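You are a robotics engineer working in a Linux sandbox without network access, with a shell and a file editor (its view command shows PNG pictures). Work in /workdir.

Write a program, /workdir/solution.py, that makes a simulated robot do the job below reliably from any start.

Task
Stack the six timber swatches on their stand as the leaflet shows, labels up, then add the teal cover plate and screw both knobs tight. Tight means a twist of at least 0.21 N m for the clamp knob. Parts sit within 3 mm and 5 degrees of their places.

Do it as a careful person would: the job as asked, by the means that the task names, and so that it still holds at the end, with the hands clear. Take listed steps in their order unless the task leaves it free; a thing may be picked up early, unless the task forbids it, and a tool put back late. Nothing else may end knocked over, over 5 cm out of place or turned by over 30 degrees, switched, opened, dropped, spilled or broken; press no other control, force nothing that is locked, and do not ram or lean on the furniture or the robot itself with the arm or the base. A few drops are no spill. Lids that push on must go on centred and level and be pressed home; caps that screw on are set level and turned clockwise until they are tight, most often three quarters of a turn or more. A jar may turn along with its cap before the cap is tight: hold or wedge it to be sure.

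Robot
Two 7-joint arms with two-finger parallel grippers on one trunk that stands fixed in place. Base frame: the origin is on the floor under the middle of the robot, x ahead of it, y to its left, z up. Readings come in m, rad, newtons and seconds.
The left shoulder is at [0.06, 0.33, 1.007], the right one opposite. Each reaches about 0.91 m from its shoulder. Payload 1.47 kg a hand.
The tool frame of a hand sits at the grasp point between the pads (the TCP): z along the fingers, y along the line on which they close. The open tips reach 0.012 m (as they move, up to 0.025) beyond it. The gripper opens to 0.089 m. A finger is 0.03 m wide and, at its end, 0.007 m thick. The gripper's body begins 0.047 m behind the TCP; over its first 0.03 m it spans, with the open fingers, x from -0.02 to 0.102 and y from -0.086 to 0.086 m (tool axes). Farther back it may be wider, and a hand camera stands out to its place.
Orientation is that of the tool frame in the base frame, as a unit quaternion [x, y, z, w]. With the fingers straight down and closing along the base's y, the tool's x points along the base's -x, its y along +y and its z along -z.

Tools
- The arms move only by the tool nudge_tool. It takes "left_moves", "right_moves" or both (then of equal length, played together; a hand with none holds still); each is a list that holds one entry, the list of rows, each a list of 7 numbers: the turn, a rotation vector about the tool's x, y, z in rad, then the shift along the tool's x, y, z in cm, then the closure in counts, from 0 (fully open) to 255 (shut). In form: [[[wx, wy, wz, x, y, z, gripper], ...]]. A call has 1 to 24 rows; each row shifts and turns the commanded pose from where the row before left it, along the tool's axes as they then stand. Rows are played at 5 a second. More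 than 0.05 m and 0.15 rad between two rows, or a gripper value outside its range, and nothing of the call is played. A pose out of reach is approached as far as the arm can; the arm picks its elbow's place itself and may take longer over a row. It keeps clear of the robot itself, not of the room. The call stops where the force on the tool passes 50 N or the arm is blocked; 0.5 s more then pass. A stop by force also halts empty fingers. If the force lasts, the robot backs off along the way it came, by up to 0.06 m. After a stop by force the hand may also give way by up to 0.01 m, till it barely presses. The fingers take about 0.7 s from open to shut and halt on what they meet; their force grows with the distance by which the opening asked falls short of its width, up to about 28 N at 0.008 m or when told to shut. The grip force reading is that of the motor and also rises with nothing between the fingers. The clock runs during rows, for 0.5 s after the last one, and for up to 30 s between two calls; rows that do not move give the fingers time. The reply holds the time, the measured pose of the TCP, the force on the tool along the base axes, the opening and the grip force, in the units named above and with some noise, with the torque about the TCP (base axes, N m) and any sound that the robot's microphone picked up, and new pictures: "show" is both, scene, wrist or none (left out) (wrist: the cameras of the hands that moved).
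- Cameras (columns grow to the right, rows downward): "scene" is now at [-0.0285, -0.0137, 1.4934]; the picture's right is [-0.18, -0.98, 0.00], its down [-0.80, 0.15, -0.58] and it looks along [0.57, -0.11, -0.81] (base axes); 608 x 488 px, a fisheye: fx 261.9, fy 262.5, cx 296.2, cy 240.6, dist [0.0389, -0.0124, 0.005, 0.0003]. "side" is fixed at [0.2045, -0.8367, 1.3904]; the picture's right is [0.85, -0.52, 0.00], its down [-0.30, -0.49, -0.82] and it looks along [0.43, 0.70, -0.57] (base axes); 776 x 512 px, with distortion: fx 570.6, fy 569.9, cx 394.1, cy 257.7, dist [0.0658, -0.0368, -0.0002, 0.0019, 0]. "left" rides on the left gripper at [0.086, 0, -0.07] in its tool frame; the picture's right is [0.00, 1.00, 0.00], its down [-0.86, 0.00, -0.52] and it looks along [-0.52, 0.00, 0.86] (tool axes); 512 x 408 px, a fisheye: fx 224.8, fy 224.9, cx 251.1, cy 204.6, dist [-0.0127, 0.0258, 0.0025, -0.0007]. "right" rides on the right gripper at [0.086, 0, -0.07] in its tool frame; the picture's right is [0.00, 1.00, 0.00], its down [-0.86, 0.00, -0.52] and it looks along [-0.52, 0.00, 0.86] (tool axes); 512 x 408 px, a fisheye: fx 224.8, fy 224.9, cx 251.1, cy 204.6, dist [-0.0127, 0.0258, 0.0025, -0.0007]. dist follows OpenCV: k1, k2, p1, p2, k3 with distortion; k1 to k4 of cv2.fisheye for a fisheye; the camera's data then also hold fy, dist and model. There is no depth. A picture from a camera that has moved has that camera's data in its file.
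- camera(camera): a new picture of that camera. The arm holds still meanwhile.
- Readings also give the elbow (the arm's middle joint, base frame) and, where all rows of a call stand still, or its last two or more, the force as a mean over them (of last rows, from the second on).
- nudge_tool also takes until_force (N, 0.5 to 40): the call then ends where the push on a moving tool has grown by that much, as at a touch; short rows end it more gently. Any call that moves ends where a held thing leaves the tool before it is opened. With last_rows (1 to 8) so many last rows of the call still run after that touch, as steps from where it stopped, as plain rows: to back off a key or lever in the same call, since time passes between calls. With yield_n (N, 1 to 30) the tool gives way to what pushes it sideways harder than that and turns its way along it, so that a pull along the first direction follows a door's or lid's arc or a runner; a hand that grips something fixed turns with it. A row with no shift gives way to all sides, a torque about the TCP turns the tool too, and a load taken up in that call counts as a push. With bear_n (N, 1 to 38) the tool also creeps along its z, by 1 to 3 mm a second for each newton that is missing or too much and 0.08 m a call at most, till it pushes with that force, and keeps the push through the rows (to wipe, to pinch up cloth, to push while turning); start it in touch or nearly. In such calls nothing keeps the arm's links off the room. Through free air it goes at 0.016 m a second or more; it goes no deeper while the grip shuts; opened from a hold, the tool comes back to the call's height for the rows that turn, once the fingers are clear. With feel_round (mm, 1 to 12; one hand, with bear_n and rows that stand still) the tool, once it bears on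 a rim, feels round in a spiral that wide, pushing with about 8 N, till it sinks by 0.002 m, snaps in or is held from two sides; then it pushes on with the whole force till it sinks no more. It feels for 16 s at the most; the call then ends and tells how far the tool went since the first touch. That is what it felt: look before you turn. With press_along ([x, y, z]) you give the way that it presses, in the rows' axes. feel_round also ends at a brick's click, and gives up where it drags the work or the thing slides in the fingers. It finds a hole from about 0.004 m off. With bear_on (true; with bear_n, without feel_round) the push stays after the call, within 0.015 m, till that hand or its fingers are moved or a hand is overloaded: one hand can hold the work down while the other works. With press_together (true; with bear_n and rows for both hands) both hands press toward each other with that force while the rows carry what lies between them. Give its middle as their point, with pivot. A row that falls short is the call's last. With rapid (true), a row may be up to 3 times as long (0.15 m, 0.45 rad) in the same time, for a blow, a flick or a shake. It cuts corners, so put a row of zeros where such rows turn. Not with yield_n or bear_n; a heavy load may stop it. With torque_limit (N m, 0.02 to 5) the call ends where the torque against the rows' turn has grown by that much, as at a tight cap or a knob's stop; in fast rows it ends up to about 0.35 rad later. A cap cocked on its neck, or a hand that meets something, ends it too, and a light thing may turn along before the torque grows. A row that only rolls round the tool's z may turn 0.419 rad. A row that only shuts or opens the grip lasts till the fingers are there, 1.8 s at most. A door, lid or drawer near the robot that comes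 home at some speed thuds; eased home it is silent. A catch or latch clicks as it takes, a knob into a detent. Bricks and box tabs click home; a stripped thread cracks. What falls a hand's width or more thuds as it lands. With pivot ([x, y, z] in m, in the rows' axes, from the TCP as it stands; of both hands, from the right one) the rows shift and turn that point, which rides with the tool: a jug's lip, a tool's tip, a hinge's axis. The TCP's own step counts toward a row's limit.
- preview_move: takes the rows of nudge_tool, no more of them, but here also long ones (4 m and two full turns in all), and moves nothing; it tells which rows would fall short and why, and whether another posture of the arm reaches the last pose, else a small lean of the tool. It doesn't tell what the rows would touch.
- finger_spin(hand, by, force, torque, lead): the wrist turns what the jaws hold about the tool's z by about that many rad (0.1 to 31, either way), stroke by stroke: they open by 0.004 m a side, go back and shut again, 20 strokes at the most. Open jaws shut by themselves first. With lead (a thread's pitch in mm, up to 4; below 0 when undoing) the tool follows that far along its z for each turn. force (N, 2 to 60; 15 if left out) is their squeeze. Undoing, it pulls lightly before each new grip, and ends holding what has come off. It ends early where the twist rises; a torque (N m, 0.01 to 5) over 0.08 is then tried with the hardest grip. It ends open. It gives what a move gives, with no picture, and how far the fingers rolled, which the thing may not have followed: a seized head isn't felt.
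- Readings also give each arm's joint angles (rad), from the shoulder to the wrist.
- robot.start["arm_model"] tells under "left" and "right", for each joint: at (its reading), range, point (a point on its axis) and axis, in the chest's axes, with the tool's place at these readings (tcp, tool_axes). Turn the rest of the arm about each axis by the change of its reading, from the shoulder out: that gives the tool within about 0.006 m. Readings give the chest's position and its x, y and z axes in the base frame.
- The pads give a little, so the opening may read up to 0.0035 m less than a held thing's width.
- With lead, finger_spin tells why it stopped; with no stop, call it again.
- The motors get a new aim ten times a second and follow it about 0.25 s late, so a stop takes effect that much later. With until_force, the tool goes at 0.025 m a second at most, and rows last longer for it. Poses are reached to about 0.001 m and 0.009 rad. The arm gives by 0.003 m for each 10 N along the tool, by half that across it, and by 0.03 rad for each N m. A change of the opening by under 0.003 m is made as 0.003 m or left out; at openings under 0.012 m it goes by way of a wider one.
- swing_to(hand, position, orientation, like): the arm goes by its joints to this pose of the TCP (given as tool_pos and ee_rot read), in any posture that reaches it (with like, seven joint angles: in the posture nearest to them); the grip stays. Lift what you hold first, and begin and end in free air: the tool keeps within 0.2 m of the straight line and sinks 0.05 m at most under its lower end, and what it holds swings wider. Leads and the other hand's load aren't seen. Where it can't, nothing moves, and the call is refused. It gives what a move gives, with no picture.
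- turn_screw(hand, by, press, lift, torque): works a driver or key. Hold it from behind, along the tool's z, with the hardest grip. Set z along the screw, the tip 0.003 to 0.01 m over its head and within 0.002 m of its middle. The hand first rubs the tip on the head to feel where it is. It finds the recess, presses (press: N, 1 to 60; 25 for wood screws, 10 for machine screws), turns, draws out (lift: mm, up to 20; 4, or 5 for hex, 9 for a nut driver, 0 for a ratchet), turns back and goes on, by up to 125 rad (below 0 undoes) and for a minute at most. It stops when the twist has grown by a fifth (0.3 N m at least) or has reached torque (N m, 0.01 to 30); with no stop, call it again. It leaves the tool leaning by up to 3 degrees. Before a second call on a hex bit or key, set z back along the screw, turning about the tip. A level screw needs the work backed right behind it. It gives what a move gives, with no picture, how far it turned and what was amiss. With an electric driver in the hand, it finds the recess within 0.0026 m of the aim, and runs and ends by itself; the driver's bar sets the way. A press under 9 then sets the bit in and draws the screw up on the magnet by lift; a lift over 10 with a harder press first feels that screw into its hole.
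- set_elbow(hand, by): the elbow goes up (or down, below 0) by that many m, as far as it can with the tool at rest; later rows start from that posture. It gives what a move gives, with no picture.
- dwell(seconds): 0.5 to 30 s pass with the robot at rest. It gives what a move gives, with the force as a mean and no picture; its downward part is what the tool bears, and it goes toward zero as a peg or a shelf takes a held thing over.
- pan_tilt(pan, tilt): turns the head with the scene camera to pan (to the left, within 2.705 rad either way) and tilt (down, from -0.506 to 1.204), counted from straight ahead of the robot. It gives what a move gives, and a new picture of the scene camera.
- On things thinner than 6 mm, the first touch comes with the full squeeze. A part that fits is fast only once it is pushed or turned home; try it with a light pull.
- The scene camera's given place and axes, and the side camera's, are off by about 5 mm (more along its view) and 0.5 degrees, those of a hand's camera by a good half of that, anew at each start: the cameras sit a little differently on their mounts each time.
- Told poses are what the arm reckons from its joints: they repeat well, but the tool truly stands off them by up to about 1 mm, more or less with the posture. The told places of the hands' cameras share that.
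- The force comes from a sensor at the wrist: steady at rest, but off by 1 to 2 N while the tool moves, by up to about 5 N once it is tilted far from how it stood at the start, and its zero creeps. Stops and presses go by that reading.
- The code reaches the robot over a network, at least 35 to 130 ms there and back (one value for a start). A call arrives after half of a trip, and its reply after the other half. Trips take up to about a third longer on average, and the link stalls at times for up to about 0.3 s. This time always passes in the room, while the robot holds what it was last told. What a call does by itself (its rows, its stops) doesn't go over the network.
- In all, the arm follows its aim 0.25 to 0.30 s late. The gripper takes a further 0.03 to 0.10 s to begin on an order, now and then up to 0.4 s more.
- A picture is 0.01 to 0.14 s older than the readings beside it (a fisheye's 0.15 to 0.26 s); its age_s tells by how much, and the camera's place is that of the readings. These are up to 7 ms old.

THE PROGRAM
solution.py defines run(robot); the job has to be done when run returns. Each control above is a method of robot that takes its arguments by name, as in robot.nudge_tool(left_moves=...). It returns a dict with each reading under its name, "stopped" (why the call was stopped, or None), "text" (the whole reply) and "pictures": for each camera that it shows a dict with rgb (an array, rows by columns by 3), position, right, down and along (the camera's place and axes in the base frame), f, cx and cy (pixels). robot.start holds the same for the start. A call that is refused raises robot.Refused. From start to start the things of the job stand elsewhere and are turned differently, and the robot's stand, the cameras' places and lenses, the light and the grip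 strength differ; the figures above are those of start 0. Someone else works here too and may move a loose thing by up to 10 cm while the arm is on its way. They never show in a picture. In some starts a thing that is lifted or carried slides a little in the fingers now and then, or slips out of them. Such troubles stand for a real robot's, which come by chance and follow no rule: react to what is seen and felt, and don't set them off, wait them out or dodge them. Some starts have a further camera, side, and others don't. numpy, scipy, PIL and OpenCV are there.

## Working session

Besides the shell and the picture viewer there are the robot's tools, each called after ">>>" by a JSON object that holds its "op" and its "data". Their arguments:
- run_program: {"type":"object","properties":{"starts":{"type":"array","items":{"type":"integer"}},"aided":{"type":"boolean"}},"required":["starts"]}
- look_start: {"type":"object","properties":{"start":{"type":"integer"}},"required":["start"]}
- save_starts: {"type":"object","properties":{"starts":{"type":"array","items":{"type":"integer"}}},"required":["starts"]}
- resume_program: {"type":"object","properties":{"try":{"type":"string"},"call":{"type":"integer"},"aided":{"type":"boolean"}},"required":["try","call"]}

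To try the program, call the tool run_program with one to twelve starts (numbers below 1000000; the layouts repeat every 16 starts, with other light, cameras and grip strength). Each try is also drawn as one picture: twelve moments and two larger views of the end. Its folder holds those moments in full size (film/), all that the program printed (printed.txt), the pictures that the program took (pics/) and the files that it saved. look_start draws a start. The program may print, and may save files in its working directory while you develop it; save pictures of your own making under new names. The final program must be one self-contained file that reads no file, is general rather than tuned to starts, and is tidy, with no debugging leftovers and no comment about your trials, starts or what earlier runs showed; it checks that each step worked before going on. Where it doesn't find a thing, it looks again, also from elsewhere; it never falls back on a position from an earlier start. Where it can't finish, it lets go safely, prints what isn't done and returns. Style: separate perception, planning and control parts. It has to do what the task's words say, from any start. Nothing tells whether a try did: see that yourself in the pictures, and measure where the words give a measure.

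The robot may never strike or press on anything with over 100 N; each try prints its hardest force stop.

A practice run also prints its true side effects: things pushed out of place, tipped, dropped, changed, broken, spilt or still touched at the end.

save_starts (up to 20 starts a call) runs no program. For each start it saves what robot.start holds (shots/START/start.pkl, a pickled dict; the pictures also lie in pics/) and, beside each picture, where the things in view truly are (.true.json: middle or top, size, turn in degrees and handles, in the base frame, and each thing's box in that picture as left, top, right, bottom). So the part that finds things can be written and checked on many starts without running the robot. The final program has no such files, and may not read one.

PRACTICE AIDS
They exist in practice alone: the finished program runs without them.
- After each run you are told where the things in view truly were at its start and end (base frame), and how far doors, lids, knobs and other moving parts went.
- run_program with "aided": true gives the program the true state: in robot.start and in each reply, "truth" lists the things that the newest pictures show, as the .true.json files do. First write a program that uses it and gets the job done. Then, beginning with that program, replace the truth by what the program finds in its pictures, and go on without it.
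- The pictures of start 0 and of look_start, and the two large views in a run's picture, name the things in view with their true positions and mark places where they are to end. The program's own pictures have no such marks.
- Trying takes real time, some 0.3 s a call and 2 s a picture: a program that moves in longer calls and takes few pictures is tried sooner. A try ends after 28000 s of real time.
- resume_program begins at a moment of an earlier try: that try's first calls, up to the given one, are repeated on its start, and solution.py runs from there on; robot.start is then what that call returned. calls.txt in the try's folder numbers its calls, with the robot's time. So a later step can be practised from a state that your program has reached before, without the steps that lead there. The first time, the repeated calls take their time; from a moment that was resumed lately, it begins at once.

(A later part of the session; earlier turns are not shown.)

```bash
cd /workdir/dev; ls; wc -l p*.py; cat p5_control.py
```

```text
L
build.py
cam0.py
dbg.py
dv.py
e1.py
e2.py
e3.py
ed.py
kin.py
old
old2
p0_model.py
p1_perception.py
p2_calib.py
p2b_colour.py
p3_find.py
p4_plan.py
p5_control.py
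p6_job.py
t1.py
t10.py
t11.py
t12.py
t13.py
t14.py
t15.py
t16.py
t17.py
t18.py
t19.py
t2.py
t20.py
t21.py
t22.py
t23.py
t3.py
t3g.py
t4.py
t5.py
t6.py
t7.py
t8.py
t9.py
x1.py
x2.py
x3.py
x4.py
x5.py
x6.py
x7.py
xlib.py
  193 p0_model.py
  261 p1_perception.py
   43 p2_calib.py
  184 p2b_colour.py
  272 p3_find.py
  341 p4_plan.py
   96 p5_control.py
  560 p6_job.py
 1950 total
# ======================================================================================
# Control
# ======================================================================================

class Arm:
    """One arm with its gripper and hand camera."""

    def __init__(self, robot, side):
        self.robot, self.side = robot, side
        self.reading = robot.start
        self.aim = self.pose           # the commanded pose, from which rows count
        self.opening = FULL_GAP        # as asked for
        self.mount = np.zeros(6)

    def read(self, key):
        return self.reading[f"{self.side}_{key}"]

    @property
    def pose(self):
        return rigid(self.read("tool_pos"), Rotation.from_quat(self.read("ee_rot")).as_rotvec())

    @property
    def gap(self):
        return self.read("finger_gap")

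    def play(self, poses, **options):
        """Plays one row to each pose; false if the call was stopped."""
        closure = 255 * (1 - self.opening / FULL_GAP)
        for first in range(0, len(poses), 24):
            chain = [self.aim, *poses[first:first + 24]]
            rows = [[*turn_between(a, b).tolist(), *(100 * (inverse(a) @ b)[:3, 3]).tolist(), closure]
                    for a, b in zip(chain, chain[1:])]
            self.reading = self.robot.nudge_tool(**{f"{self.side}_moves": [rows]}, **options)
            if self.reading["stopped"]:
                self.aim = self.pose
                return False
            self.aim = chain[-1]
        return True

    def move(self, target, step=0.035, rest=0, **options):
        """Goes straight to a pose, `step` metres a row, and stays for `rest` rows; false if it was stopped."""
        joint = self.read("joint angles")[6] * (1 if self.side == "left" else -1)
        poses = path(self.side, self.aim, target, step, joint + wrap(roll(self.side, self.aim) - joint))
        done = self.play([*poses, *[target] * rest], **options)
        trace_move(self, target, options) #dbg
        return done

    def rise(self, height, **options):
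        return self.move(shifted(self.aim, height * UP), **options)

    def settle(self, target, point=(0, 0, 0), tolerance=0.0004):
        """Goes to a pose and corrects what a point that rides with the tool misses it by, sideways."""
        for _ in range(4):
            if not self.move(target, step=0.004, rest=3):
                return
            miss = apply(self.pose, point) - apply(target, point)
            if np.linalg.norm(turn_between(self.pose, target)) > 0.012:
                self.aim = self.pose
            elif np.linalg.norm(miss[:2]) > tolerance or abs(miss[2]) > 2 * tolerance:
                self.aim = shifted(self.aim, 0.7 * miss)
            else:
                return

    def jaws(self, opening):
        self.opening = min(opening, FULL_GAP)
        self.play([self.aim])

    def drag(self, shift, force):
        """Moves over the bench while bearing down on what the fingertips touch."""
        press = dict(bear_n=force, press_along=(-self.aim[2, :3]).tolist())
        self.play([self.aim] * 3, **press)
        self.aim = self.pose
        self.move(shifted(self.aim, shift), step=0.0065, **press)
        self.aim = self.pose

    def spin(self, turn, torque):
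        """Screws what lies between the fingers down by an angle; false if it ended early."""
        self.reading = self.robot.finger_spin(hand=self.side, by=turn, force=30, torque=torque,
                                              lead=float(np.sign(turn)) * 1000 * THREAD_PITCH)
        self.aim, self.opening = self.pose, self.gap
        note("spin", self.reading["stopped"], self.reading.get("fingers rolled"), self.pose[:3, 3], tilt_of(self.pose)) #dbg
        return not self.reading["stopped"]

    def twist(self, turn):
        """Rolls the hand clockwise, as seen from above, and returns the torque against that."""
        self.play([self.aim @ rigid(turn=(0, 0, turn))] * 3)
        return self.read("ft_torque")[2]

    def look(self):
        """A picture taken at rest."""
        self.play([self.aim] * 2, show="wrist")
        view = View(self.reading["pictures"][self.side], self.pose, self.gap, self.mount)
        keep_view(self, view) #dbg
        return view
```

```bash
cd /workdir/dev; cat p6_job.py
```

```text
# ======================================================================================
# The job
# ======================================================================================

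MOST_STEPS, MOST_SETBACKS = 120, 35
TIGHT, TWIST_AIM = 0.21, 0.28      # N m; the aim leaves room for the sensor's noise
PARKED = {"left": hand_pose((0.42, 0.40, 1.02), 0), "right": hand_pose((0.42, -0.42, 1.02), 0)}
SURVEY = [(side, hand_pose((0.56, y, 0.96), 0, np.radians(25)))
          for side, y in (("left", 0.16), ("right", -0.42), ("right", -0.13))]
CALIBRATION = {"right": [hand_pose((0.66, -0.16, 0.90), yaw) for yaw in np.radians([110, 0, -110])],
               "left": [hand_pose((0.68, 0.20, 0.89), yaw) for yaw in np.radians([80, -80])]}
CLOSER_LOOKS = [[(side, hand_pose((0.62, y, 0.92), yaw, np.radians(15))) for yaw in (0.0, 0.9, -0.9)]
                for side, y in (("right", -0.25), ("right", -0.05), ("right", -0.48), ("left", 0.08), ("left", 0.28))]
OVER_STAND = hand_pose((0, 0, STUD_HEIGHT + 0.045), 0)
HOLE_SEARCH = [(0, 0), *polygon(0.0008, 6)[[0, 3, 1, 4, 2, 5]], *polygon(0.0015, 6, np.pi / 6)]


class Unfinished(Exception):
    """The job cannot go on."""


class Setback(Exception):
    """A step has gone wrong; the job goes on from the state that this has left."""


@dataclass
class Load:
    """A part in a hand, with its pose in the tool frame."""
    name: str
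    pose: np.ndarray
    fallen: bool                   # it was not taken from lying flat

    @property
    def shape(self):
        return SHAPES[self.name]

    @property
    def width(self):
        return span(self.shape, inverse(self.pose))


class Job:
    def __init__(self, robot):
        self.arms = {side: Arm(robot, side) for side in SHOULDERS}
        self.right = self.arms["right"]
        self.active = None             # the arm that is out over the bench
        self.load = None
        self.scene = Scene()
        self.tight = []
        self.misses = Counter()        # grips that have failed in a row, per part
        self.home = None               # where the stand stood before it was drawn closer
        self.measured = None           # the stand's pose as last measured from straight above

    def work(self):
        self.survey()
        setbacks = 0
        for _ in range(MOST_STEPS):
            checkpoint(self, "%04d" % DBG["calls"]) #dbg
            try:
                if len(self.tight) == len(KNOBS):
                    return self.return_stand()
                self.next_step()
            except Setback as setback:
                print(f"Setback: {setback}.")
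                setbacks += 1
                if setbacks > MOST_SETBACKS:
                    break
        raise Unfinished("too much has gone wrong")

    def next_step(self):
        scene, name = self.scene, self.scene.next_part()
        loose = [knob for knob in KNOBS if knob in scene.stacked and knob not in self.tight]
        if self.load:
            self.put_away()
        elif scene.fallen and "stand" in scene.poses:
            self.rescue(scene.uppermost_fallen())
        elif scene.missing():
            self.locate()
        elif building_reach(scene.poses["stand"]) < SPARE_REACH:
            self.draw_stand_closer()
        elif self.measured is not scene.poses["stand"]:
            self.measure_stand()
        elif loose:
            self.screw_down(loose[0])
        elif self.misses[name] > 1 or (grip := plan_stacking_grip(scene, name)) is None:
            self.move_aside(name, [scene.poses["stand"]])
        else:
            self.pick(self.right, name, grip)
            self.stack()

    def undone(self):
        return [f"the {name} is not on the stand" for name in LAYERS + KNOBS if name not in self.scene.stacked] + \
               [f"the {name} is not tight" for name in KNOBS if name in self.scene.stacked and name not in self.tight]

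    # ---- Getting about ----

    def go(self, arm, target, **options):
        """A straight move through free air."""
        chaos(self, arm, target) #dbg
        arrived = np.allclose(target, arm.aim) or arm.move(target, **options)
        self.check_load(arm)
        if not arrived:
            arm.rise(0.04)
            raise Setback(f"the {arm.side} hand was stopped on its way")

    def travel(self, arm, target):
        """Takes a hand over everything to a pose; the other hand makes room first."""
        if self.active not in (None, arm):
            self.park()
        self.active = arm
        if distance(arm.aim, target) > 0.012 or np.linalg.norm(turn_between(arm.aim, target)) > 0.1:
            if self.load:
                points = np.vstack([hand_points(arm.gap), apply(self.load.pose, self.load.shape.rims)])
                height = crossing_height(arm.side, arm.aim, target, points, self.scene.bench, obstacles(self.scene))
                heights = max(height, arm.aim[2, 3]), height
            else:
                heights = [max(self.scene.bench + STUD_HEIGHT + 0.05, pose[2, 3]) for pose in (arm.aim, target)]
            for pose, height in zip((arm.aim, target), heights):
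                self.go(arm, shifted(pose, (height - pose[2, 3]) * UP))
        self.go(arm, target)

    def park(self):
        if self.active:
            self.travel(self.active, PARKED[self.active.side])
            self.active = None

    def look_from(self, side, pose, opening=FULL_GAP):
        """A picture from a tool pose; the jaws open wider only once they are there."""
        arm = self.arms[side]
        arm.opening = min(arm.opening, opening)
        self.travel(arm, pose)
        if opening > arm.opening:
            arm.jaws(opening)
        return arm.look()

    # ---- Finding things ----

    def survey(self):
        """Finds the parts, and calibrates both hand cameras and the bench height on them."""
        if self.scene.outline is not None: return #dbg
        self.right.move(PARKED["right"])
        views = {"left": [], "right": []}
        for side, pose in SURVEY:
            views[side].append(self.look_from(side, pose))
            if side == "left" or len(views[side]) == 2:
                views[side] += [self.look_from(side, pose) for pose in CALIBRATION[side]]
        self.scene.find_missing(views["left"][:1] + views["right"][:2])
        if self.scene.missing():
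            self.scene.find_missing(views["left"][1:] + views["right"][2:])
        for side, spread in (("right", 0.002), ("left", 0.0003)):
            self.scene.bench = calibrate(views[side], self.scene.poses, self.scene.bench, spread)
            note("calibrated", side, self.arms[side].mount * 1000, self.scene.bench, np.median(np.abs(calibrate.dbg[1])), len(calibrate.dbg[2])) #dbg
        if self.scene.missing():
            self.scene.find_missing(views["left"] + views["right"])

    def locate(self):
        """Looks for the missing parts where they were last and then all over the bench, until one turns up."""
        def suspected():
            return [looks_at(self.scene.last_seen[name]) for name in self.scene.missing() if name in self.scene.last_seen]

        for looks in [*suspected(), SURVEY[::-1], *CLOSER_LOOKS]:
            if self.search(looks) or any(self.search(closer) for closer in suspected()):
                return
        raise Unfinished(f"the {self.scene.missing()[0]} is nowhere to be seen")

    def search(self, looks):
        """Takes these looks; true as soon as they show a missing part."""
        scene, views = self.scene, []
        for side, pose in looks:
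            views.append(self.look_from(side, pose))
            if scene.find_missing(views[-1:]):
                return True
        if any(scene.find_fallen(name, views) for name in scene.missing() if name != "stand"):
            return True
        for view in views:
            scene.forget_moved(view)
        return scene.find_missing(views)

    def update(self, view):
        """Takes in what a view shows of the other parts. A fallen part may cover others, so those are not given up."""
        if not self.scene.missing() and not self.scene.fallen:
            self.scene.forget_moved(view)
        if self.scene.missing():
            self.scene.find_missing([view])

    def recognise(self, name, view):
        """Measures a part from close by and checks that it is still about where it was."""
        scene, before, fallen = self.scene, self.scene.poses[name], name in self.scene.fallen
        if not scene.confirm(name, view):
            scene.lose(name)
            self.misses[name] += 1
        self.update(view)
        if name not in scene.poses or fallen != (name in scene.fallen) or distance(before, scene.poses[name]) > 0.012 or \
                abs(wrap(yaw_of(before) - yaw_of(scene.poses[name]), SHAPES[name].symmetry)) > 0.4:
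            raise Setback(f"the {name} is not where it was")

    # ---- Taking and putting down ----

    def check_load(self, arm):
        if self.load and arm.gap < self.load.width - 0.008:
            load, self.load = self.load, None
            note("SLIPPED", load.name, arm.gap, (arm.pose @ load.pose)[:3, 3], np.degrees(yaw_of(arm.pose @ load.pose))) #dbg
            self.scene.lose(load.name, arm.pose @ load.pose)
            arm.rise(0.03)
            raise Setback(f"the {load.name} slipped out of the fingers")

    def grasp(self, arm, name, grip):
        """Shuts the fingers on a part, and checks by feel and by sight that they hold it as meant."""
        shape, scene = SHAPES[name], self.scene
        width = span(shape, grip)
        self.recognise(name, self.look_from(arm.side, above(scene.poses[name] @ grip, HOVER), width + JAW_PLAY))
        target = scene.poses[name] @ grip
        if clearance(apply(target, hand_points(width + JAW_PLAY)), obstacles(scene, but=(name,))) <= 0:
            raise Setback(f"something is in the way of the {name}")
        self.go(arm, above(target, 0.028))
        if scene.is_still_there(name, arm.look()) and \
                (arm.move(target, step=0.005, until_force=4) or arm.pose[2, 3] < target[2, 3] + 0.002):
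            arm.settle(target, tolerance=0.0007)
            arm.jaws(0.0)
            note("gripped", name, arm.gap, arm.read("ft_force"), diff(target, arm.pose)) #dbg
            load = Load(name, inverse(grip), name in scene.fallen)
            load.pose[[0, 2], 3] = (inverse(arm.pose) @ scene.poses[name])[[0, 2], 3]
            if abs(arm.gap - width) < 0.004 and (load.fallen or is_plausible(shape, self.fit_load(arm.look(), load))):
                scene.take(name)
                self.load, self.misses[name] = load, 0
                return
            arm.jaws(max(arm.gap, width) + JAW_PLAY)
        arm.move(above(arm.aim, 0.05))
        scene.lose(name)
        self.misses[name] += 1
        raise Setback(f"the fingers missed the {name}")

    def pick(self, arm, name, grip):
        self.grasp(arm, name, grip)
        self.go(arm, shifted(arm.aim, 0.03 * UP), step=0.015)

    @staticmethod
    def fit_load(view, load):
        """Finds how a held part sits between the fingers now."""
        fit = fit_held(load.shape, view.tool @ load.pose, view)
        note("held", load.name, diff(view.tool @ load.pose, fit.pose), "%.2f %.2f" % (fit.support(), fit.support(*LENGTHWISE)), show(fit)) #dbg
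        if is_plausible(load.shape, fit):
            load.pose = inverse(view.tool) @ fit.pose
        return fit

    def measure_load(self, arm):
        """Looks at the held part anew; returns the picture, and whether the part could be made out."""
        view = arm.look()
        self.check_load(arm)
        return view, not self.load.fallen and is_plausible(self.load.shape, self.fit_load(view, self.load))

    def put_down(self, arm, place):
        """Lets the held part go at a pose on the bench; it is looked for anew unless it is sure to lie there."""
        load, scene = self.load, self.scene
        self.travel(arm, shifted(place @ inverse(load.pose), 0.03 * UP))
        _, seen = self.measure_load(arm)
        target = place @ inverse(load.pose)
        if seen:
            self.go(arm, shifted(target, 0.012 * UP))
        arm.move(shifted(target, -0.004 * UP), step=0.003, until_force=3)
        self.check_load(arm)
        if seen and arm.pose[2, 3] < target[2, 3] + 0.004:
            scene.poses[load.name] = scene.lying(load.name, arm.pose @ load.pose)
        else:
            scene.lose(load.name, arm.pose @ load.pose)
        self.load = None
        arm.jaws(max(load.width + JAW_PLAY, 0.04))
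        arm.move(shifted(arm.aim, (0.1 if load.fallen else 0.05) * unit(UP - arm.aim[:3, 2])))

    def move_aside(self, name, stands):
        """Brings a part to a spot that is clear of these stand poses and good to take it from."""
        plan = plan_move(self.scene, name, stands)
        if (plan is None or self.misses[name] > 2) and (slide := plan_slide(self.scene, name)):
            return self.slide_part(name, *slide)
        if plan is None:
            raise Unfinished(f"there is no way to get at the {name}")
        side, grip, place = plan
        note("move", name, side, "lean", 180 - np.degrees(tilt_of(self.scene.poses[name] @ grip)), "x", grip[0, 3], "to", place[:3, 3], np.degrees(yaw_of(place)), "tilt", np.degrees(tilt_of(place)), "hand", 180 - np.degrees(tilt_of(place @ grip))) #dbg
        self.pick(self.arms[side], name, grip)
        self.put_down(self.arms[side], place)

    def slide_part(self, name, side, touch, shift):
        """Draws a part that the fingers do not get around into the open."""
        arm, self.misses[name] = self.arms[side], 0
        note("slide", name, side, touch[:3, 3], shift) #dbg
        self.travel(arm, shifted(touch, STUD_HEIGHT * UP))
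        arm.jaws(0.0)
        self.go(arm, shifted(touch, 0.02 * UP))
        if not arm.move(shifted(touch, -0.005 * UP), step=0.003, until_force=2):
            arm.drag(shift, 4)
        self.scene.lose(name, shifted(self.scene.poses[name], shift))
        arm.rise(0.04)

    def rescue(self, name):
        """Lays a fallen part flat on the bench or, if it hangs on the studs in its turn, slides it down them."""
        scene = self.scene
        if name in LAYERS and scene.on_studs(name, scene.poses[name]):
            along = scene.poses["stand"][:3, 0] @ scene.poses[name][:3, :3]
            self.grasp(self.right, name, max(stacking_grips(name), key=lambda grip: along @ grip[:3, 0]))
            self.right.move(self.over_seat(self.foot_height()), step=0.002)
            self.seat_layer()
        else:
            self.move_aside(name, [scene.poses["stand"]])

    def put_away(self):
        """Frees the hand of a part that cannot go on as planned."""
        arm, scene, load = self.active, self.scene, self.load
        arm.rise(max(scene.bench + STUD_HEIGHT + 0.05 - arm.aim[2, 3], 0.005), step=0.01)
        view, _ = self.measure_load(arm)
        if "stand" not in scene.poses:
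            scene.find_missing([view], but=load.name)
        stands = [scene.poses["stand"] if "stand" in scene.poses else scene.last_seen["stand"]]
        place = FreeSpots(scene, load.name, arm.pose @ load.pose, stands).best(arm.side, inverse(load.pose), 0.001)
        if place is None:
            raise Unfinished(f"there is no room to put the {load.name} down")
        self.put_down(arm, place)

    # ---- The stand ----

    def measure_stand(self, view=None):
        """Measures the stand from straight above, and evens out the scatter between such measurements."""
        scene, earlier = self.scene, self.measured
        self.recognise("stand", view or self.look_from("right", scene.poses["stand"] @ OVER_STAND))
        now = scene.poses["stand"]
        if earlier is not None and distance(earlier, now) < 0.0012 and np.linalg.norm(turn_between(earlier, now)) < 0.008:
            scene.poses["stand"] = earlier @ rigid(0.3 * (inverse(earlier) @ now)[:3, 3], 0.3 * turn_between(earlier, now))
        self.measured = scene.poses["stand"]

    def slide_stand(self, grip, goal, opening):
        """Grips the stand at a tool pose and slides it until the tool is at the goal."""
        arm = self.right
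        arm.opening = opening
        self.go(arm, grip @ rigid((0, 0, -0.055)))
        if arm.move(grip, step=0.005, until_force=4):
            arm.jaws(0.0)
            arm.move(shifted(goal, 0.005 * unit(goal[:3, 3] - grip[:3, 3])), step=0.005)
            arm.move(arm.pose)
            arm.jaws(opening)
        arm.move(arm.aim @ rigid((0, 0, -0.08)))
        arm.jaws(FULL_GAP)

    def draw_stand_closer(self):
        """Clears a part out of the stand's way or, once that is free, draws the stand closer."""
        scene = self.scene
        shift, swept = plan_drag(scene)
        note("drag", shift, in_the_way(scene, swept), building_reach(scene.poses["stand"])) #dbg
        if hindrances := in_the_way(scene, swept):
            return self.move_aside(hindrances[0], swept)
        self.recognise("stand", self.look_from("right", stand_grip(scene)[0] @ rigid((0, 0, -0.08))))
        if scene.missing() or in_the_way(scene, swept):
            return
        if self.home is None:
            self.home = scene.poses["stand"]
        grip, opening = stand_grip(scene)
        self.slide_stand(grip, shifted(grip, shift + 0.003 * unit(shift)), opening)
        self.find_stand_near(dragged(scene.poses["stand"], unit(shift), np.linalg.norm(shift), 0.6)[-1])

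    def find_stand_near(self, guess):
        self.scene.poses["stand"] = guess
        view = self.right.look()
        if not self.scene.confirm("stand", view):
            self.scene.lose("stand")
        self.update(view)

    def return_stand(self):
        """Slides the finished stand back to where it stood, as far as the arm reaches."""
        scene = self.scene
        for _ in range(3 if self.home is not None else 0):
            if "stand" not in scene.poses:
                self.locate()
            goal = plan_return(scene.poses["stand"], self.home)
            note("returned", diff(self.home, goal), diff(self.home, scene.poses["stand"])) #dbg
            if distance(scene.poses["stand"], goal) < 0.015 and np.linalg.norm(turn_between(scene.poses["stand"], goal)) < 0.15:
                return
            self.recognise("stand", self.look_from("right", scene.poses["stand"] @ ACROSS_STACK @ rigid((0, 0, -0.08))))
            grip, opening = stand_grip(scene)
            self.slide_stand(grip, goal @ ACROSS_STACK, opening)
            self.find_stand_near(goal)

    # ---- Stacking ----

    def over_seat(self, height):
        """The tool pose with the held part lined up on the studs, its foot at that height over the stand's plate."""
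        place = seat(self.load.name)
        place[2, 3] = height + self.load.shape.height
        held = max(self.load.pose @ self.load.shape.turns, key=lambda pose: pose[0, 0])
        return self.scene.poses["stand"] @ place @ inverse(held)

    def foot_height(self):
        """How high the held part's foot is over the stand's plate, at its holes."""
        return apply(inverse(self.scene.poses["stand"]) @ self.right.pose @ self.load.pose, self.load.shape.foot)[2]

    def stack(self):
        """Puts the held part onto the studs, after a look from beside them at both."""
        arm, scene, load = self.right, self.scene, self.load
        aside = -(0.075 + load.shape.width / 2) * scene.poses["stand"][:3, 1]
        self.travel(arm, shifted(self.over_seat(STUD_HEIGHT + 0.015), aside))
        view, seen = self.measure_load(arm)
        if not seen and load.name in LAYERS:
            raise Setback(f"the {load.name} has shifted in the fingers")
        if scene.stand_has_moved(view, [solid(load.shape, view.tool @ load.pose)]):
            scene.lose("stand")
            raise Setback("the stand is not where it was")
        self.go(arm, self.over_seat(STUD_HEIGHT + 0.012))
        if load.name in KNOBS:
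            self.start_knob()
            self.leave_on_studs()
        else:
            self.thread()
            self.seat_layer()

    def leave_on_studs(self):
        load, self.load = self.load, None
        self.scene.stacked.append(load.name)
        self.right.jaws(load.width + JAW_PLAY)

    def try_holes(self, height, floor, aside=(0, 0)):
        """Lines the held part up at one height and lowers it gently; true if it gets below the other."""
        arm, offset = self.right, rigid((*aside, 0))
        self.measure_load(arm)
        arm.settle(offset @ self.over_seat(height), apply(self.load.pose, self.load.shape.foot))
        self.check_load(arm)
        arm.move(offset @ self.over_seat(floor - 0.006), step=0.002, until_force=2.5)
        self.check_load(arm)
        if self.foot_height() >= floor: note("BLOCKED", self.load.name, self.foot_height() * 1000, aside) #dbg
        return self.foot_height() < floor

    def thread(self):
        """Gets the held layer over the stud tips and past the shoulders below them, trying around if it catches."""
        name, height = self.load.name, STUD_HEIGHT + 0.004
        floor = max(STUD_HEIGHT - 0.017, seat(name)[2, 3] - SHAPES[name].height + 0.003)
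        for aside in HOLE_SEARCH:
            if self.try_holes(height, floor, aside):
                return
            height = self.foot_height() + 0.005
            self.right.rise(0.005)
        self.measured = None
        raise Setback(f"the {name} does not go onto the studs")

    def seat_layer(self):
        """Slides the held layer down the studs until it rests, lets go, and checks from above that it sits."""
        arm, scene, name = self.right, self.scene, self.load.name
        rest = seat(name)[2, 3] - SHAPES[name].height
        for _ in range(5):
            chaos(self, arm, shifted(arm.aim, (rest + .004 - self.foot_height()) * UP), True) #dbg
            arm.rise(rest - 0.003 - self.foot_height(), step=0.004, until_force=5)
            self.check_load(arm)
            note("lowered", name, (self.foot_height() - rest) * 1000, arm.read("ft_force")) #dbg
            if self.foot_height() < rest + 0.002:
                break
            self.measure_load(arm)
            arm.move(self.over_seat(self.foot_height() + 0.001), step=0.002)
        self.leave_on_studs()
        arm.rise(STUD_HEIGHT + 0.035 - seat(name)[2, 3])
        view = self.look_from("right", scene.poses["stand"] @ OVER_STAND)
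        if not scene.shows_seated(name, view, scene.poses["stand"], play=0.0025):
            scene.lose(name, scene.place_of(name))
            raise Setback(f"the {name} does not sit in its place")
        self.measure_stand(view)

    # ---- The knobs ----

    def start_knob(self):
        """Sets the held knob on its stud, feeling round for it if need be; there the thread catches it."""
        arm, floor = self.right, STUD_HEIGHT - 0.0035
        for _ in range(3):
            if self.try_holes(STUD_HEIGHT + 0.004, floor):
                return
            arm.play([arm.aim], bear_n=6, feel_round=3)
            self.check_load(arm)
            note("felt", self.foot_height() * 1000, arm.reading.get("the right tool went since the first touch"), arm.reading["stopped"][:90]) #dbg
            if self.foot_height() < floor:
                return
            arm.rise(0.008, step=0.003, until_force=5)
        self.measured = None
        raise Setback(f"the {self.load.name} does not go onto its stud")

    def knob_grip(self, name, knob, hand_roll):
        """The upright grip on two flats of a knob on its stud, about at that roll of the hand."""
        yaw = heading("right", knob) + hand_roll
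        yaw += wrap(yaw_of(knob) - yaw, KNOB.symmetry)
        return level((*knob[:2, 3], max(knob[2, 3], self.scene.place_of(name)[2, 3]) + 0.0018), yaw) @ grip_at(KNOB, 0, 0, 0)

    def sight_knob(self, name):
        """Looks at a knob on its stud, from farther up if the hand shades it; returns its pose and the way it has to go."""
        arm, place = self.right, self.scene.place_of(name)
        arm.opening = KNOB.width + JAW_PLAY
        for height, turn in ((0.035, 0.0), (0.06, 0.0), (0.06, 1.0), (0.06, 2.0)):
            over = hand_pose(place[:3, 3] + height * UP, yaw_of(place) + turn)
            if distance(arm.aim, place) < 0.01:
                self.go(arm, shifted(arm.aim, (over[2, 3] - arm.aim[2, 3]) * UP))
            self.travel(arm, over)
            if (knob := self.scene.knob_on_stud(name, arm.look())) is not None:
                return knob, knob[2, 3] - place[2, 3]
        self.scene.lose(name, place)
        self.measured = None
        raise Setback(f"the {name} is not seen on its stud")

    def take_knob(self, grip):
        """Brings the open fingers down around a knob."""
        arm = self.right
        self.go(arm, shifted(grip, (arm.aim[2, 3] - grip[2, 3]) * UP))
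        if not arm.move(grip, step=0.004, until_force=4):
            arm.rise(0.02)
            raise Setback("the fingers do not get around the knob")
        arm.settle(grip)

    def screw_down(self, name):
        """Spins a knob down its stud, checks that it is down, and tightens it."""
        arm = self.right
        knob, left = self.sight_knob(name)
        if left > 0.0015:
            self.take_knob(self.knob_grip(name, knob, 0.0))
            for turn in range(1, int(left / THREAD_PITCH) + 3):
                if not arm.spin(2 * np.pi, 0.2):
                    break
                arm.settle(self.knob_grip(name, level(knob[:3, 3] - turn * THREAD_PITCH * UP, yaw_of(arm.pose)),
                                          roll("right", arm.pose)))
            knob, left = self.sight_knob(name)
            if left > 0.003:
                raise Setback(f"the {name} has not gone down its stud")
        self.take_knob(self.knob_grip(name, knob, 1.2))
        twist = self.tighten()
        print(f"The {name} took a twist of {twist:.2f} N m.")
        if twist > TIGHT + 0.035:
            self.tight.append(name)
        arm.rise(0.03)

    def tighten(self):
        """Turns the knob between the fingers slowly to the twist aimed at; returns the greatest steady twist."""
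        arm = self.right
        zero = np.mean([arm.twist(0.0) for _ in range(4)])
        arm.jaws(0.0)
        gap, twists, greatest = arm.gap, [], 0.0
        while greatest < TWIST_AIM and roll("right", arm.aim) > -1.7 and arm.gap < gap + 0.001:
            twists.append(arm.twist(0.05 if greatest > 0.12 else 0.1) - zero)
            greatest = max(greatest, sum(twists[-4:]) / 4)
        note("twists", zero, np.round(twists, 2).tolist(), gap, arm.gap, arm.read("ft_force")) #dbg
        arm.jaws(KNOB.width + JAW_PLAY)
        return greatest

    def clear_hands(self):
        """Puts down what a hand still holds and takes both hands away."""
        if self.load:
            self.put_away()
        self.park()


def run(robot):
    job = Job(robot)
    job = resume(job, robot) #dbg
    try:
        job.work()
    except (Unfinished, Setback, robot.Refused) as trouble:
        print(f"Stopping: {trouble}.")
    try:
        job.clear_hands()
    except (Unfinished, Setback, robot.Refused) as trouble:
        print(f"The hands could not be taken away: {trouble}.")
    print("Not done: " + "; ".join(job.undone()) + "." if job.undone() else "The stack is built and both knobs are tight.")
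```

```bash
cd /workdir/dev; cat p4_plan.py
```

```text
# ======================================================================================
# Planning
# ======================================================================================

SHOULDERS = {"left": np.array([0.06, 0.33, 1.007]), "right": np.array([0.06, -0.33, 1.007])}
ARM_LENGTH, WRIST_OFFSET, HAND_LENGTH = 0.649, 0.076, 0.247
SPARE_REACH = 0.012            # stretch that every planned pose leaves to the arm
MAX_ROLL = 2.5                 # of the hand, either way from pointing its camera away from the shoulder
LEANS = np.radians([0, 12, 24, 36])
FINGER_HALF_WIDTH = 0.015
FINGER_LIFT = 0.0010           # of the shut fingertips over the foot of what they hold
JAW_PLAY = 0.014               # how much wider than a part the jaws open around it
HOVER = 0.08                   # height over a grip from which the hand looks at the part


def spare_reach(side, tools):
    """How much stretch the arm has left at tool poses of shape (..., 4, 4)."""
    wrist = tools[..., :3, 3] - HAND_LENGTH * tools[..., :3, 2] - SHOULDERS[side]
    along = (wrist * tools[..., :3, 2]).sum(-1)
    across = np.sqrt((wrist ** 2).sum(-1) - along ** 2)
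    return ARM_LENGTH - np.hypot(along, across - WRIST_OFFSET)


def heading(side, tools):
    """Direction from the shoulder to the tool."""
    return np.arctan2(tools[..., 1, 3] - SHOULDERS[side][1], tools[..., 0, 3] - SHOULDERS[side][0])


def roll(side, tools):
    """The hand's turn from pointing its camera away from the shoulder; the last joint follows it."""
    return wrap(np.arctan2(tools[..., 0, 1], -tools[..., 1, 1]) - heading(side, tools))


def reachable(side, tools):
    """Whether the arm reaches these poses and the hovering places above them; a hand that leans far rolls little."""
    spare = np.minimum(spare_reach(side, tools), spare_reach(side, shifted(tools, HOVER * UP)))
    return (spare > SPARE_REACH) & (np.abs(roll(side, tools)) < np.where(tools[..., 2, 2] < -0.75, MAX_ROLL, 1.0))


def above(tool, height):
    """The place from which a grip is approached: as nearly over it as the plane of the pads allows."""
    return shifted(tool, height * unit(UP - tool[2, 1] * tool[:3, 1]))


def path(side, start, end, step, start_roll=None):
    """Evenly spaced tool poses on the straight way to `end`; the hand never rolls across its joint's stop."""
    start_roll = roll(side, start) if start_roll is None else start_roll
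    swing = heading(side, end) + roll(side, end) - heading(side, start) - start_roll
    rest = turn_between(level((0, 0, 0), swing) @ start, end)
    shift = end[:3, 3] - start[:3, 3]
    count = max(1, int(np.ceil(max(np.linalg.norm(shift) / step, (abs(swing) + np.linalg.norm(rest)) / 0.14))))
    turned = shifted(start, -start[:3, 3])
    return np.array([level(start[:3, 3] + share * shift, share * swing) @ turned @ rigid(turn=share * rest)
                     for share in np.arange(1, count + 1) / count])


def looks_at(pose):
    """Hands and tool poses from which a place on the bench is seen closely from three sides."""
    place = np.array([*pose[:2, 3], BENCH_HEIGHT + 0.16])
    side = "right" if place[1] < 0.08 else "left"
    looks = []
    for turn in (0.0, 1.3, -1.3):
        yaw = heading(side, pose) + turn
        tool = hand_pose(place - level((0, 0, 0), yaw)[:3, 0] * 0.03, yaw)
        while spare_reach(side, tool) < SPARE_REACH:
            tool = shifted(tool, 0.01 * unit((SHOULDERS[side] - place) * (1, 1, 0)))
        looks.append((side, tool))
    return looks


# ---- Room for the hand ----

def hand_points(gap):
    """Points on the outside of the fingers, the gripper's body and the wrist, in the tool frame."""
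    tip = tip_reach(gap)
    fingers = [(x, side * (gap / 2 + y), tip - back) for x in (-FINGER_HALF_WIDTH, 0, FINGER_HALF_WIDTH) for side in (-1, 1)
               for y, back in ((0, 0), (0.007, 0), (0.012, 0.02), (0.03, 0.045))]
    body = [(x, y, z) for z, rear in ((-0.047, -0.02), (-0.077, -0.045))
            for x in np.linspace(rear, 0.102, 6) for y in np.linspace(-1, 1, 7) * (gap / 2 + 0.045)]
    wrist = [(x, y, z) for z in (-0.14, -0.25) for x, y in polygon(0.052, 8)]
    return np.array(fingers + body + wrist)


def clearance(points, solids):
    """The least distance from each set of points, of shape (..., points, 3), to any of the boxes."""
    least = np.full(points.shape[:-2], 1.0)
    for pose, low, high in solids:
        local = apply(inverse(pose), points)
        least = np.minimum(least, np.linalg.norm(local - np.clip(local, low, high), axis=-1).min(-1))
    return least


def stand_solids(stand):
    """The stand with all the room that its finished stack takes."""
    return [solid(SHAPES["stand"], stand), *(solid(SHAPES[name], stand @ seat(name)) for name in LAYERS + KNOBS)]


def obstacles(scene, but=()):
    """Everything on the bench, the studs included."""
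    return scene.solids(but) + scene.studs()


def crossing_height(side, start, end, points, bench, solids):
    """The lowest TCP height at which the hand and its load, given as points, pass well over everything."""
    way = carried(np.concatenate([[start], path(side, start, end, 0.02)]), points)
    over_tcp = way - np.linspace(start[2, 3], end[2, 3], len(way))[:, None, None] * UP
    lowest = bench + 0.03 - over_tcp[..., 2].min()
    for height in lowest + np.arange(0, 0.14, 0.01):
        if clearance(over_tcp + height * UP, solids).min() > 0.014:
            break
    return height


# ---- Grips, given as tool poses in the part's frame ----

def grip_at(shape, x, yaw, lean):
    """A grip across a part, with the lowest corner of the fingertips just above its foot."""
    tips = (x, 0, FINGER_LIFT + FINGER_HALF_WIDTH * np.sin(lean) - shape.height)
    return hand_pose(tips, yaw, lean) @ rigid((0, 0, -tip_reach(shape.width)))


def stacking_grips(name):
    """Upright grips with which a part goes down the studs; the gripper's body must pass them."""
    shape = SHAPES[name]
    studs_stand_out = STUD_HEIGHT - seat(name)[2, 3] > 0.055
    x = max(0.0, shape.holes[-1] + 0.037) if studs_stand_out else 0.0
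    return shape.turns @ grip_at(shape, x, 0, 0)


def span(shape, grip):
    """How wide a part is between the jaws."""
    return np.ptp(shape.rims @ grip[:3, 1])


def grip_offsets(shape):
    return [x for x in (0, -0.025, 0.025, -0.05, 0.05, -0.075, 0.075) if abs(x) < max(shape.length / 2 - 0.02, 0.001)]


def moving_grips(name):
    """All grips that serve to move a part that lies flat, the surest first."""
    shape = SHAPES[name]
    yaws = np.arange(0, 2 * np.pi - 0.01, min(shape.symmetry, np.pi))
    options = sorted(product(grip_offsets(shape), LEANS), key=lambda o: abs(o[0]) + 0.08 * o[1])
    return [grip_at(shape, x, yaw, lean) for x, lean in options for yaw in yaws]


def rescuing_grips(name, pose, bench):
    """Grips on two faces of a part in any pose. First come those that can set it down most nearly level."""
    shape, options = SHAPES[name], []
    if name in KNOBS:
        axes, points = np.pad(polygon(1.0, 8), ((0, 0), (0, 1))), [(0, 0, 0), (0, 0, 0.005)]
    else:
        axes, points = np.vstack([np.eye(3)[1:], -np.eye(3)[1:]]), [(x, 0, 0) for x in grip_offsets(shape)]
    for axis in (axis for axis in axes if abs(pose[2, :3] @ axis) < 0.72):
        down = unit(axis * (pose[2, :3] @ axis) - pose[2, :3])
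        facing = np.eye(4)
        facing[:3, :3] = np.column_stack([np.cross(axis, down), axis, down])
        width = span(shape, facing)
        hand = np.vstack([hand_points(width + JAW_PLAY), hand_points(width + 0.005)])
        for point, lean, depth in product(points, np.radians(np.arange(-20, 51, 10)), (0.005, 0.002, -0.001)):
            grip = shifted(facing, shape.middle + point) @ rigid(turn=(0, lean, 0)) @ rigid((0, 0, depth - tip_reach(width)))
            if apply(pose @ grip, hand)[:, 2].min() > bench + 0.001 and clearance(apply(grip, hand), [solid(shape, np.eye(4))]) > 0:
                slant = abs(np.arcsin(grip[0, 2])) * (name in LAYERS)
                cost = 3 * tilt_of(resting_pose(shape, grip)) + slant + 10 * abs(point[0]) - 60 * depth - 60 * point[2]
                options.append((cost, grip))
    return [grip for _, grip in sorted(options, key=lambda option: option[0])]


def grip_room(side, width, tools, solids):
    """Free room at each tool pose around a hand that is open for this width; nothing where the arm does not reach."""
    return reachable(side, tools) * clearance(carried(tools, hand_points(width + JAW_PLAY)), solids)


def plan_stacking_grip(scene, name):
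    """The grip with which the right hand can take a part straight to the studs, if there is one."""
    grips = stacking_grips(name)
    tools = scene.poses[name] @ grips
    room = grip_room("right", SHAPES[name].width, tools, obstacles(scene, but=(name,)))
    merit = np.minimum(room, 0.01) - 0.001 * np.abs(roll("right", tools))
    return grips[np.argmax(merit + (room > 0.002))] if room.max() > 0.002 else None


# ---- Moving parts over the bench ----

ATTITUDES = rigid(turn=np.radians(np.mgrid[-120:121:5, -120:121:5, 0:1].reshape(3, -1).T))


def resting_pose(shape, grip):
    """The most level pose, relative to lying flat, in which a hand with this grip can let a part go just over the bench."""
    sideways, lean = ATTITUDES[:, 2] @ grip[:, 1], np.arctan2(ATTITUDES[:, 2] @ grip[:, 0], -ATTITUDES[:, 2] @ grip[:, 2])
    poses = shifted(ATTITUDES[(np.abs(sideways) < 0.6) & (lean > -0.44) & (lean < 1.58)], shape.middle) @ rigid(-shape.middle)
    foot = carried(poses, shape.rims)[..., 2].min(1)
    hand = carried(poses @ grip, hand_points(span(shape, grip)))[..., 2].min(1) - FINGER_LIFT
    best = np.argmin(tilt_of(poses) - 5 * foot + 200 * np.maximum(foot - hand - 0.004, 0))
    return shifted(poses[best], -(shape.height + min(foot[best], hand[best])) * UP)


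class FreeSpots:
    """The places on the bench where a part can lie, clear of the given stand poses, for the right hand to take upright."""

    def __init__(self, scene, name, pose, stands):
        shape = self.shape = SHAPES[name]
        self.others = obstacles(scene, but=(name,))
        reserved = self.others + [box for stand in stands for box in stand_solids(stand)]
        swings = np.radians(np.arange(-180, 180, 15)) if name in LAYERS else np.zeros(1)
        grid = np.array([rigid((x, y, 0)) for x in np.arange(0.42, 0.8, 0.0125) for y in np.arange(-0.6, 0.35, 0.0125)])
        spots = (grid[:, None] @ np.array([level((0, 0, scene.bench + shape.height), yaw_of(pose) + s) for s in swings]))
        spots, swings = spots.reshape(-1, 4, 4), np.tile(swings, len(grid))
        final = spots[:, None] @ stacking_grips(name)
        keep = spare_reach("right", shifted(final[:, 0], HOVER * UP)) > SPARE_REACH + 0.008
        keep &= depth_inside(scene.outline, carried(spots, np.pad(shape.outline, ((0, 0), (0, 1))))).min(-1) > 0.012
        spots, swings, final = spots[keep], swings[keep], final[keep]
        room = clearance(carried(spots, shape.rims), reserved)
        self.spots, swings, final, room = (values[room > 0.004] for values in (spots, swings, final, room))
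        self.room = np.minimum(room, grip_room("right", shape.width, final, reserved).max(-1))
        self.effort = np.linalg.norm(self.spots[:, :2, 3] - pose[:2, 3], axis=1) + 0.04 * np.abs(swings)
        if name != scene.next_part():      # a part that has to wait keeps off the ground that both hands reach
            self.effort += 0.6 * ramp(self.spots[:, 1, 3], -0.12, -0.02)

    def best(self, side, grip, least_room):
        """The pose in which a hand with this grip lets the part go at the roomiest of the near spots, or None."""
        rest = resting_pose(self.shape, grip)
        for turn in self.shape.turns:
            places = self.spots @ turn @ rest
            usable = np.minimum(self.room, grip_room(side, span(self.shape, grip), places @ grip, self.others))
            if np.any(usable > least_room):
                return places[np.argmax(np.minimum(usable, 0.018) - 0.03 * self.effort + (usable > least_room))]
        return None


def plan_move(scene, name, stands):
    """How to bring a part to a free spot: (hand, grip, the pose to let it go in), or None."""
    pose = scene.poses[name]
    free = FreeSpots(scene, name, pose, stands)
    grips = rescuing_grips(name, pose, scene.bench) if name in scene.fallen else moving_grips(name)
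    for least_room, grip, side in product((0.005, 0.001), grips, ("right", "left")):
        if grip_room(side, span(SHAPES[name], grip), pose @ grip, free.others) > least_room:
            place = free.best(side, grip, least_room + 0.003)
            if place is not None:
                return side, grip, place
    return None


def plan_slide(scene, name):
    """How to draw a part into the open with the shut fingertips on its top: (hand, tool pose, shift), or None."""
    shape, pose, others = SHAPES[name], scene.poses[name], obstacles(scene, but=(name,))
    middle = apply(pose, shape.middle)
    flat = scene.lying(name, level(middle, yaw_of(pose)))
    core = shape.rims - 0.004 * np.sign(shape.rims - shape.middle) * (1, 1, 0)
    beside = [box for box in others if clearance(apply(flat, core), [box]) > 0]
    shifts = np.arange(0.01, 0.155, 0.01)[:, None, None] * np.pad(polygon(1.0, 24), ((0, 0), (0, 1)))
    ends = shifted(flat, shifts)
    free = np.minimum.accumulate(clearance(carried(ends, core), beside)) > 0
    free &= (depth_inside(scene.outline, carried(ends, shape.rims)).min(-1) > 0.005) & (np.linalg.norm(shifts, axis=-1) > 0.015)
    shifts, ends = shifts[free], ends[free]
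    tools = ends[:, None] @ np.array(moving_grips(name))
    room = np.maximum(*(grip_room(side, shape.width, tools, others).max(1) for side in SHOULDERS))
    room = np.minimum(room, clearance(carried(ends, shape.rims), others) + 0.003)
    top = middle + UP / np.abs(pose[2, :3] / (shape.length, shape.width, shape.height)).max() / 2
    touches = [hand_pose(top, yaw, lean) @ rigid((FINGER_HALF_WIDTH * (lean > 0), 0, -tip_reach(0.0)))
               for lean in (0.0, 0.45, 0.9) for yaw in (0.0, 0.8, -0.8, 1.6, -1.6)]
    for shift in sorted(shifts[room > 0.006], key=np.linalg.norm):
        for touch, side in product(touches, ("right", "left")):
            way = shifted(touch, np.linspace(0, 1, 8)[:, None] * shift)
            if reachable(side, way).all() and clearance(carried(way, hand_points(0.0)), others).min() > 0:
                return side, touch, shift
    return None


# ---- Moving the stand ----

def building_reach(stand):
    """Spare reach of the upright right hand at the worst of the places where it builds the stack."""
    tools = [stand @ hand_pose((x, 0, STUD_HEIGHT + 0.045), 0) for x in (STUD_X[0], 0.01)]
    return spare_reach("right", np.array(tools)).min()


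def dragged(stand, direction, length, swivel):
    """The stand's poses, a centimetre apart, while it is drawn by its inner stud.

    The stud is off the middle, so the stand trails round it; `swivel` is 1 if the jaws let it turn freely.
    """
    poses, gyration = [stand], 0.07
    for _ in range(round(length / 0.01)):
        stud = apply(poses[-1], (STUD_X[1], 0, 0))
        lever = stud - poses[-1][:3, 3]
        turn = swivel * np.cross(lever, 0.01 * direction)[2] / (gyration ** 2 + lever @ lever)
        poses.append(level(stud + 0.01 * direction, yaw_of(poses[-1]) + turn) @ rigid((-STUD_X[1], 0, 0)))
    return poses


def in_the_way(scene, stands):
    """The loose parts that the stand would touch at any of these poses, or hem in at the last ones."""
    plates = [solid(SHAPES["stand"], stand) for stand in stands]
    neighbours = stand_solids(stands[-1]) + stand_solids(stands[-2])

    def hemmed_in(name, pose):
        tools = pose @ np.array([grip for grip in moving_grips(name) if tilt_of(grip) > np.pi - 0.3])
        return clearance(carried(tools, hand_points(SHAPES[name].width + JAW_PLAY)), neighbours).max() < 0.004

    return [name for name, pose in scene.poses.items() if name != "stand" and
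            (clearance(apply(pose, SHAPES[name].rims), plates) < 0.005 or hemmed_in(name, pose))]


def plan_drag(scene):
    """The shift of the inner stud that brings the stand within reach, and the poses that it may pass through."""
    stand, plans = scene.poses["stand"], []
    for bearing in np.radians(np.arange(150, 241, 10)):
        direction = np.array([np.cos(bearing), np.sin(bearing), 0.0])
        reaches = [building_reach(pose) for pose in dragged(stand, direction, 0.25, 0.6)]
        if max(reaches) > SPARE_REACH + 0.012:
            length = 0.01 * np.argmax(np.array(reaches) > SPARE_REACH + 0.012)
            ways = [dragged(stand, direction, length, swivel)[1:] for swivel in (0.3, 0.9)]
            swept = [pose for pair in zip(*ways) for pose in pair]
            hindrance = sum(0.03 if name in KNOBS or name == "cover" else 0.08 for name in in_the_way(scene, swept))
            plans.append((length + hindrance, length * direction, swept))
    return min(plans, key=lambda plan: plan[0])[1:]


ACROSS_STACK = hand_pose((0.018, 0, 0.029), np.pi, np.radians(30)) @ rigid((0, 0, -tip_reach(0.05)))


def stand_grip(scene):
    """The tool pose and opening that take the stand by its inner stud or, once that is covered, across the stack."""
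    stand = scene.poses["stand"]
    if len(scene.stacked) > 4:
        return stand @ ACROSS_STACK, FULL_GAP - 0.01
    stack = seat(scene.stacked[-1])[2, 3] if scene.stacked else 0.0
    place = apply(stand, (STUD_X[1], 0, max(STUD_HEIGHT - 0.022, stack + 0.034)))
    return hand_pose(place, wrap(yaw_of(stand) + np.pi / 2, np.pi), np.radians(30)), 0.028


def plan_return(stand, home):
    """The pose nearest to home that the hand can slide the finished stand to."""
    for share in np.linspace(1, 0, 21):
        goal = level(stand[:3, 3] + share * (home[:3, 3] - stand[:3, 3]), yaw_of(home))
        if spare_reach("right", goal @ ACROSS_STACK) > SPARE_REACH / 2:
            break
    return goal
```

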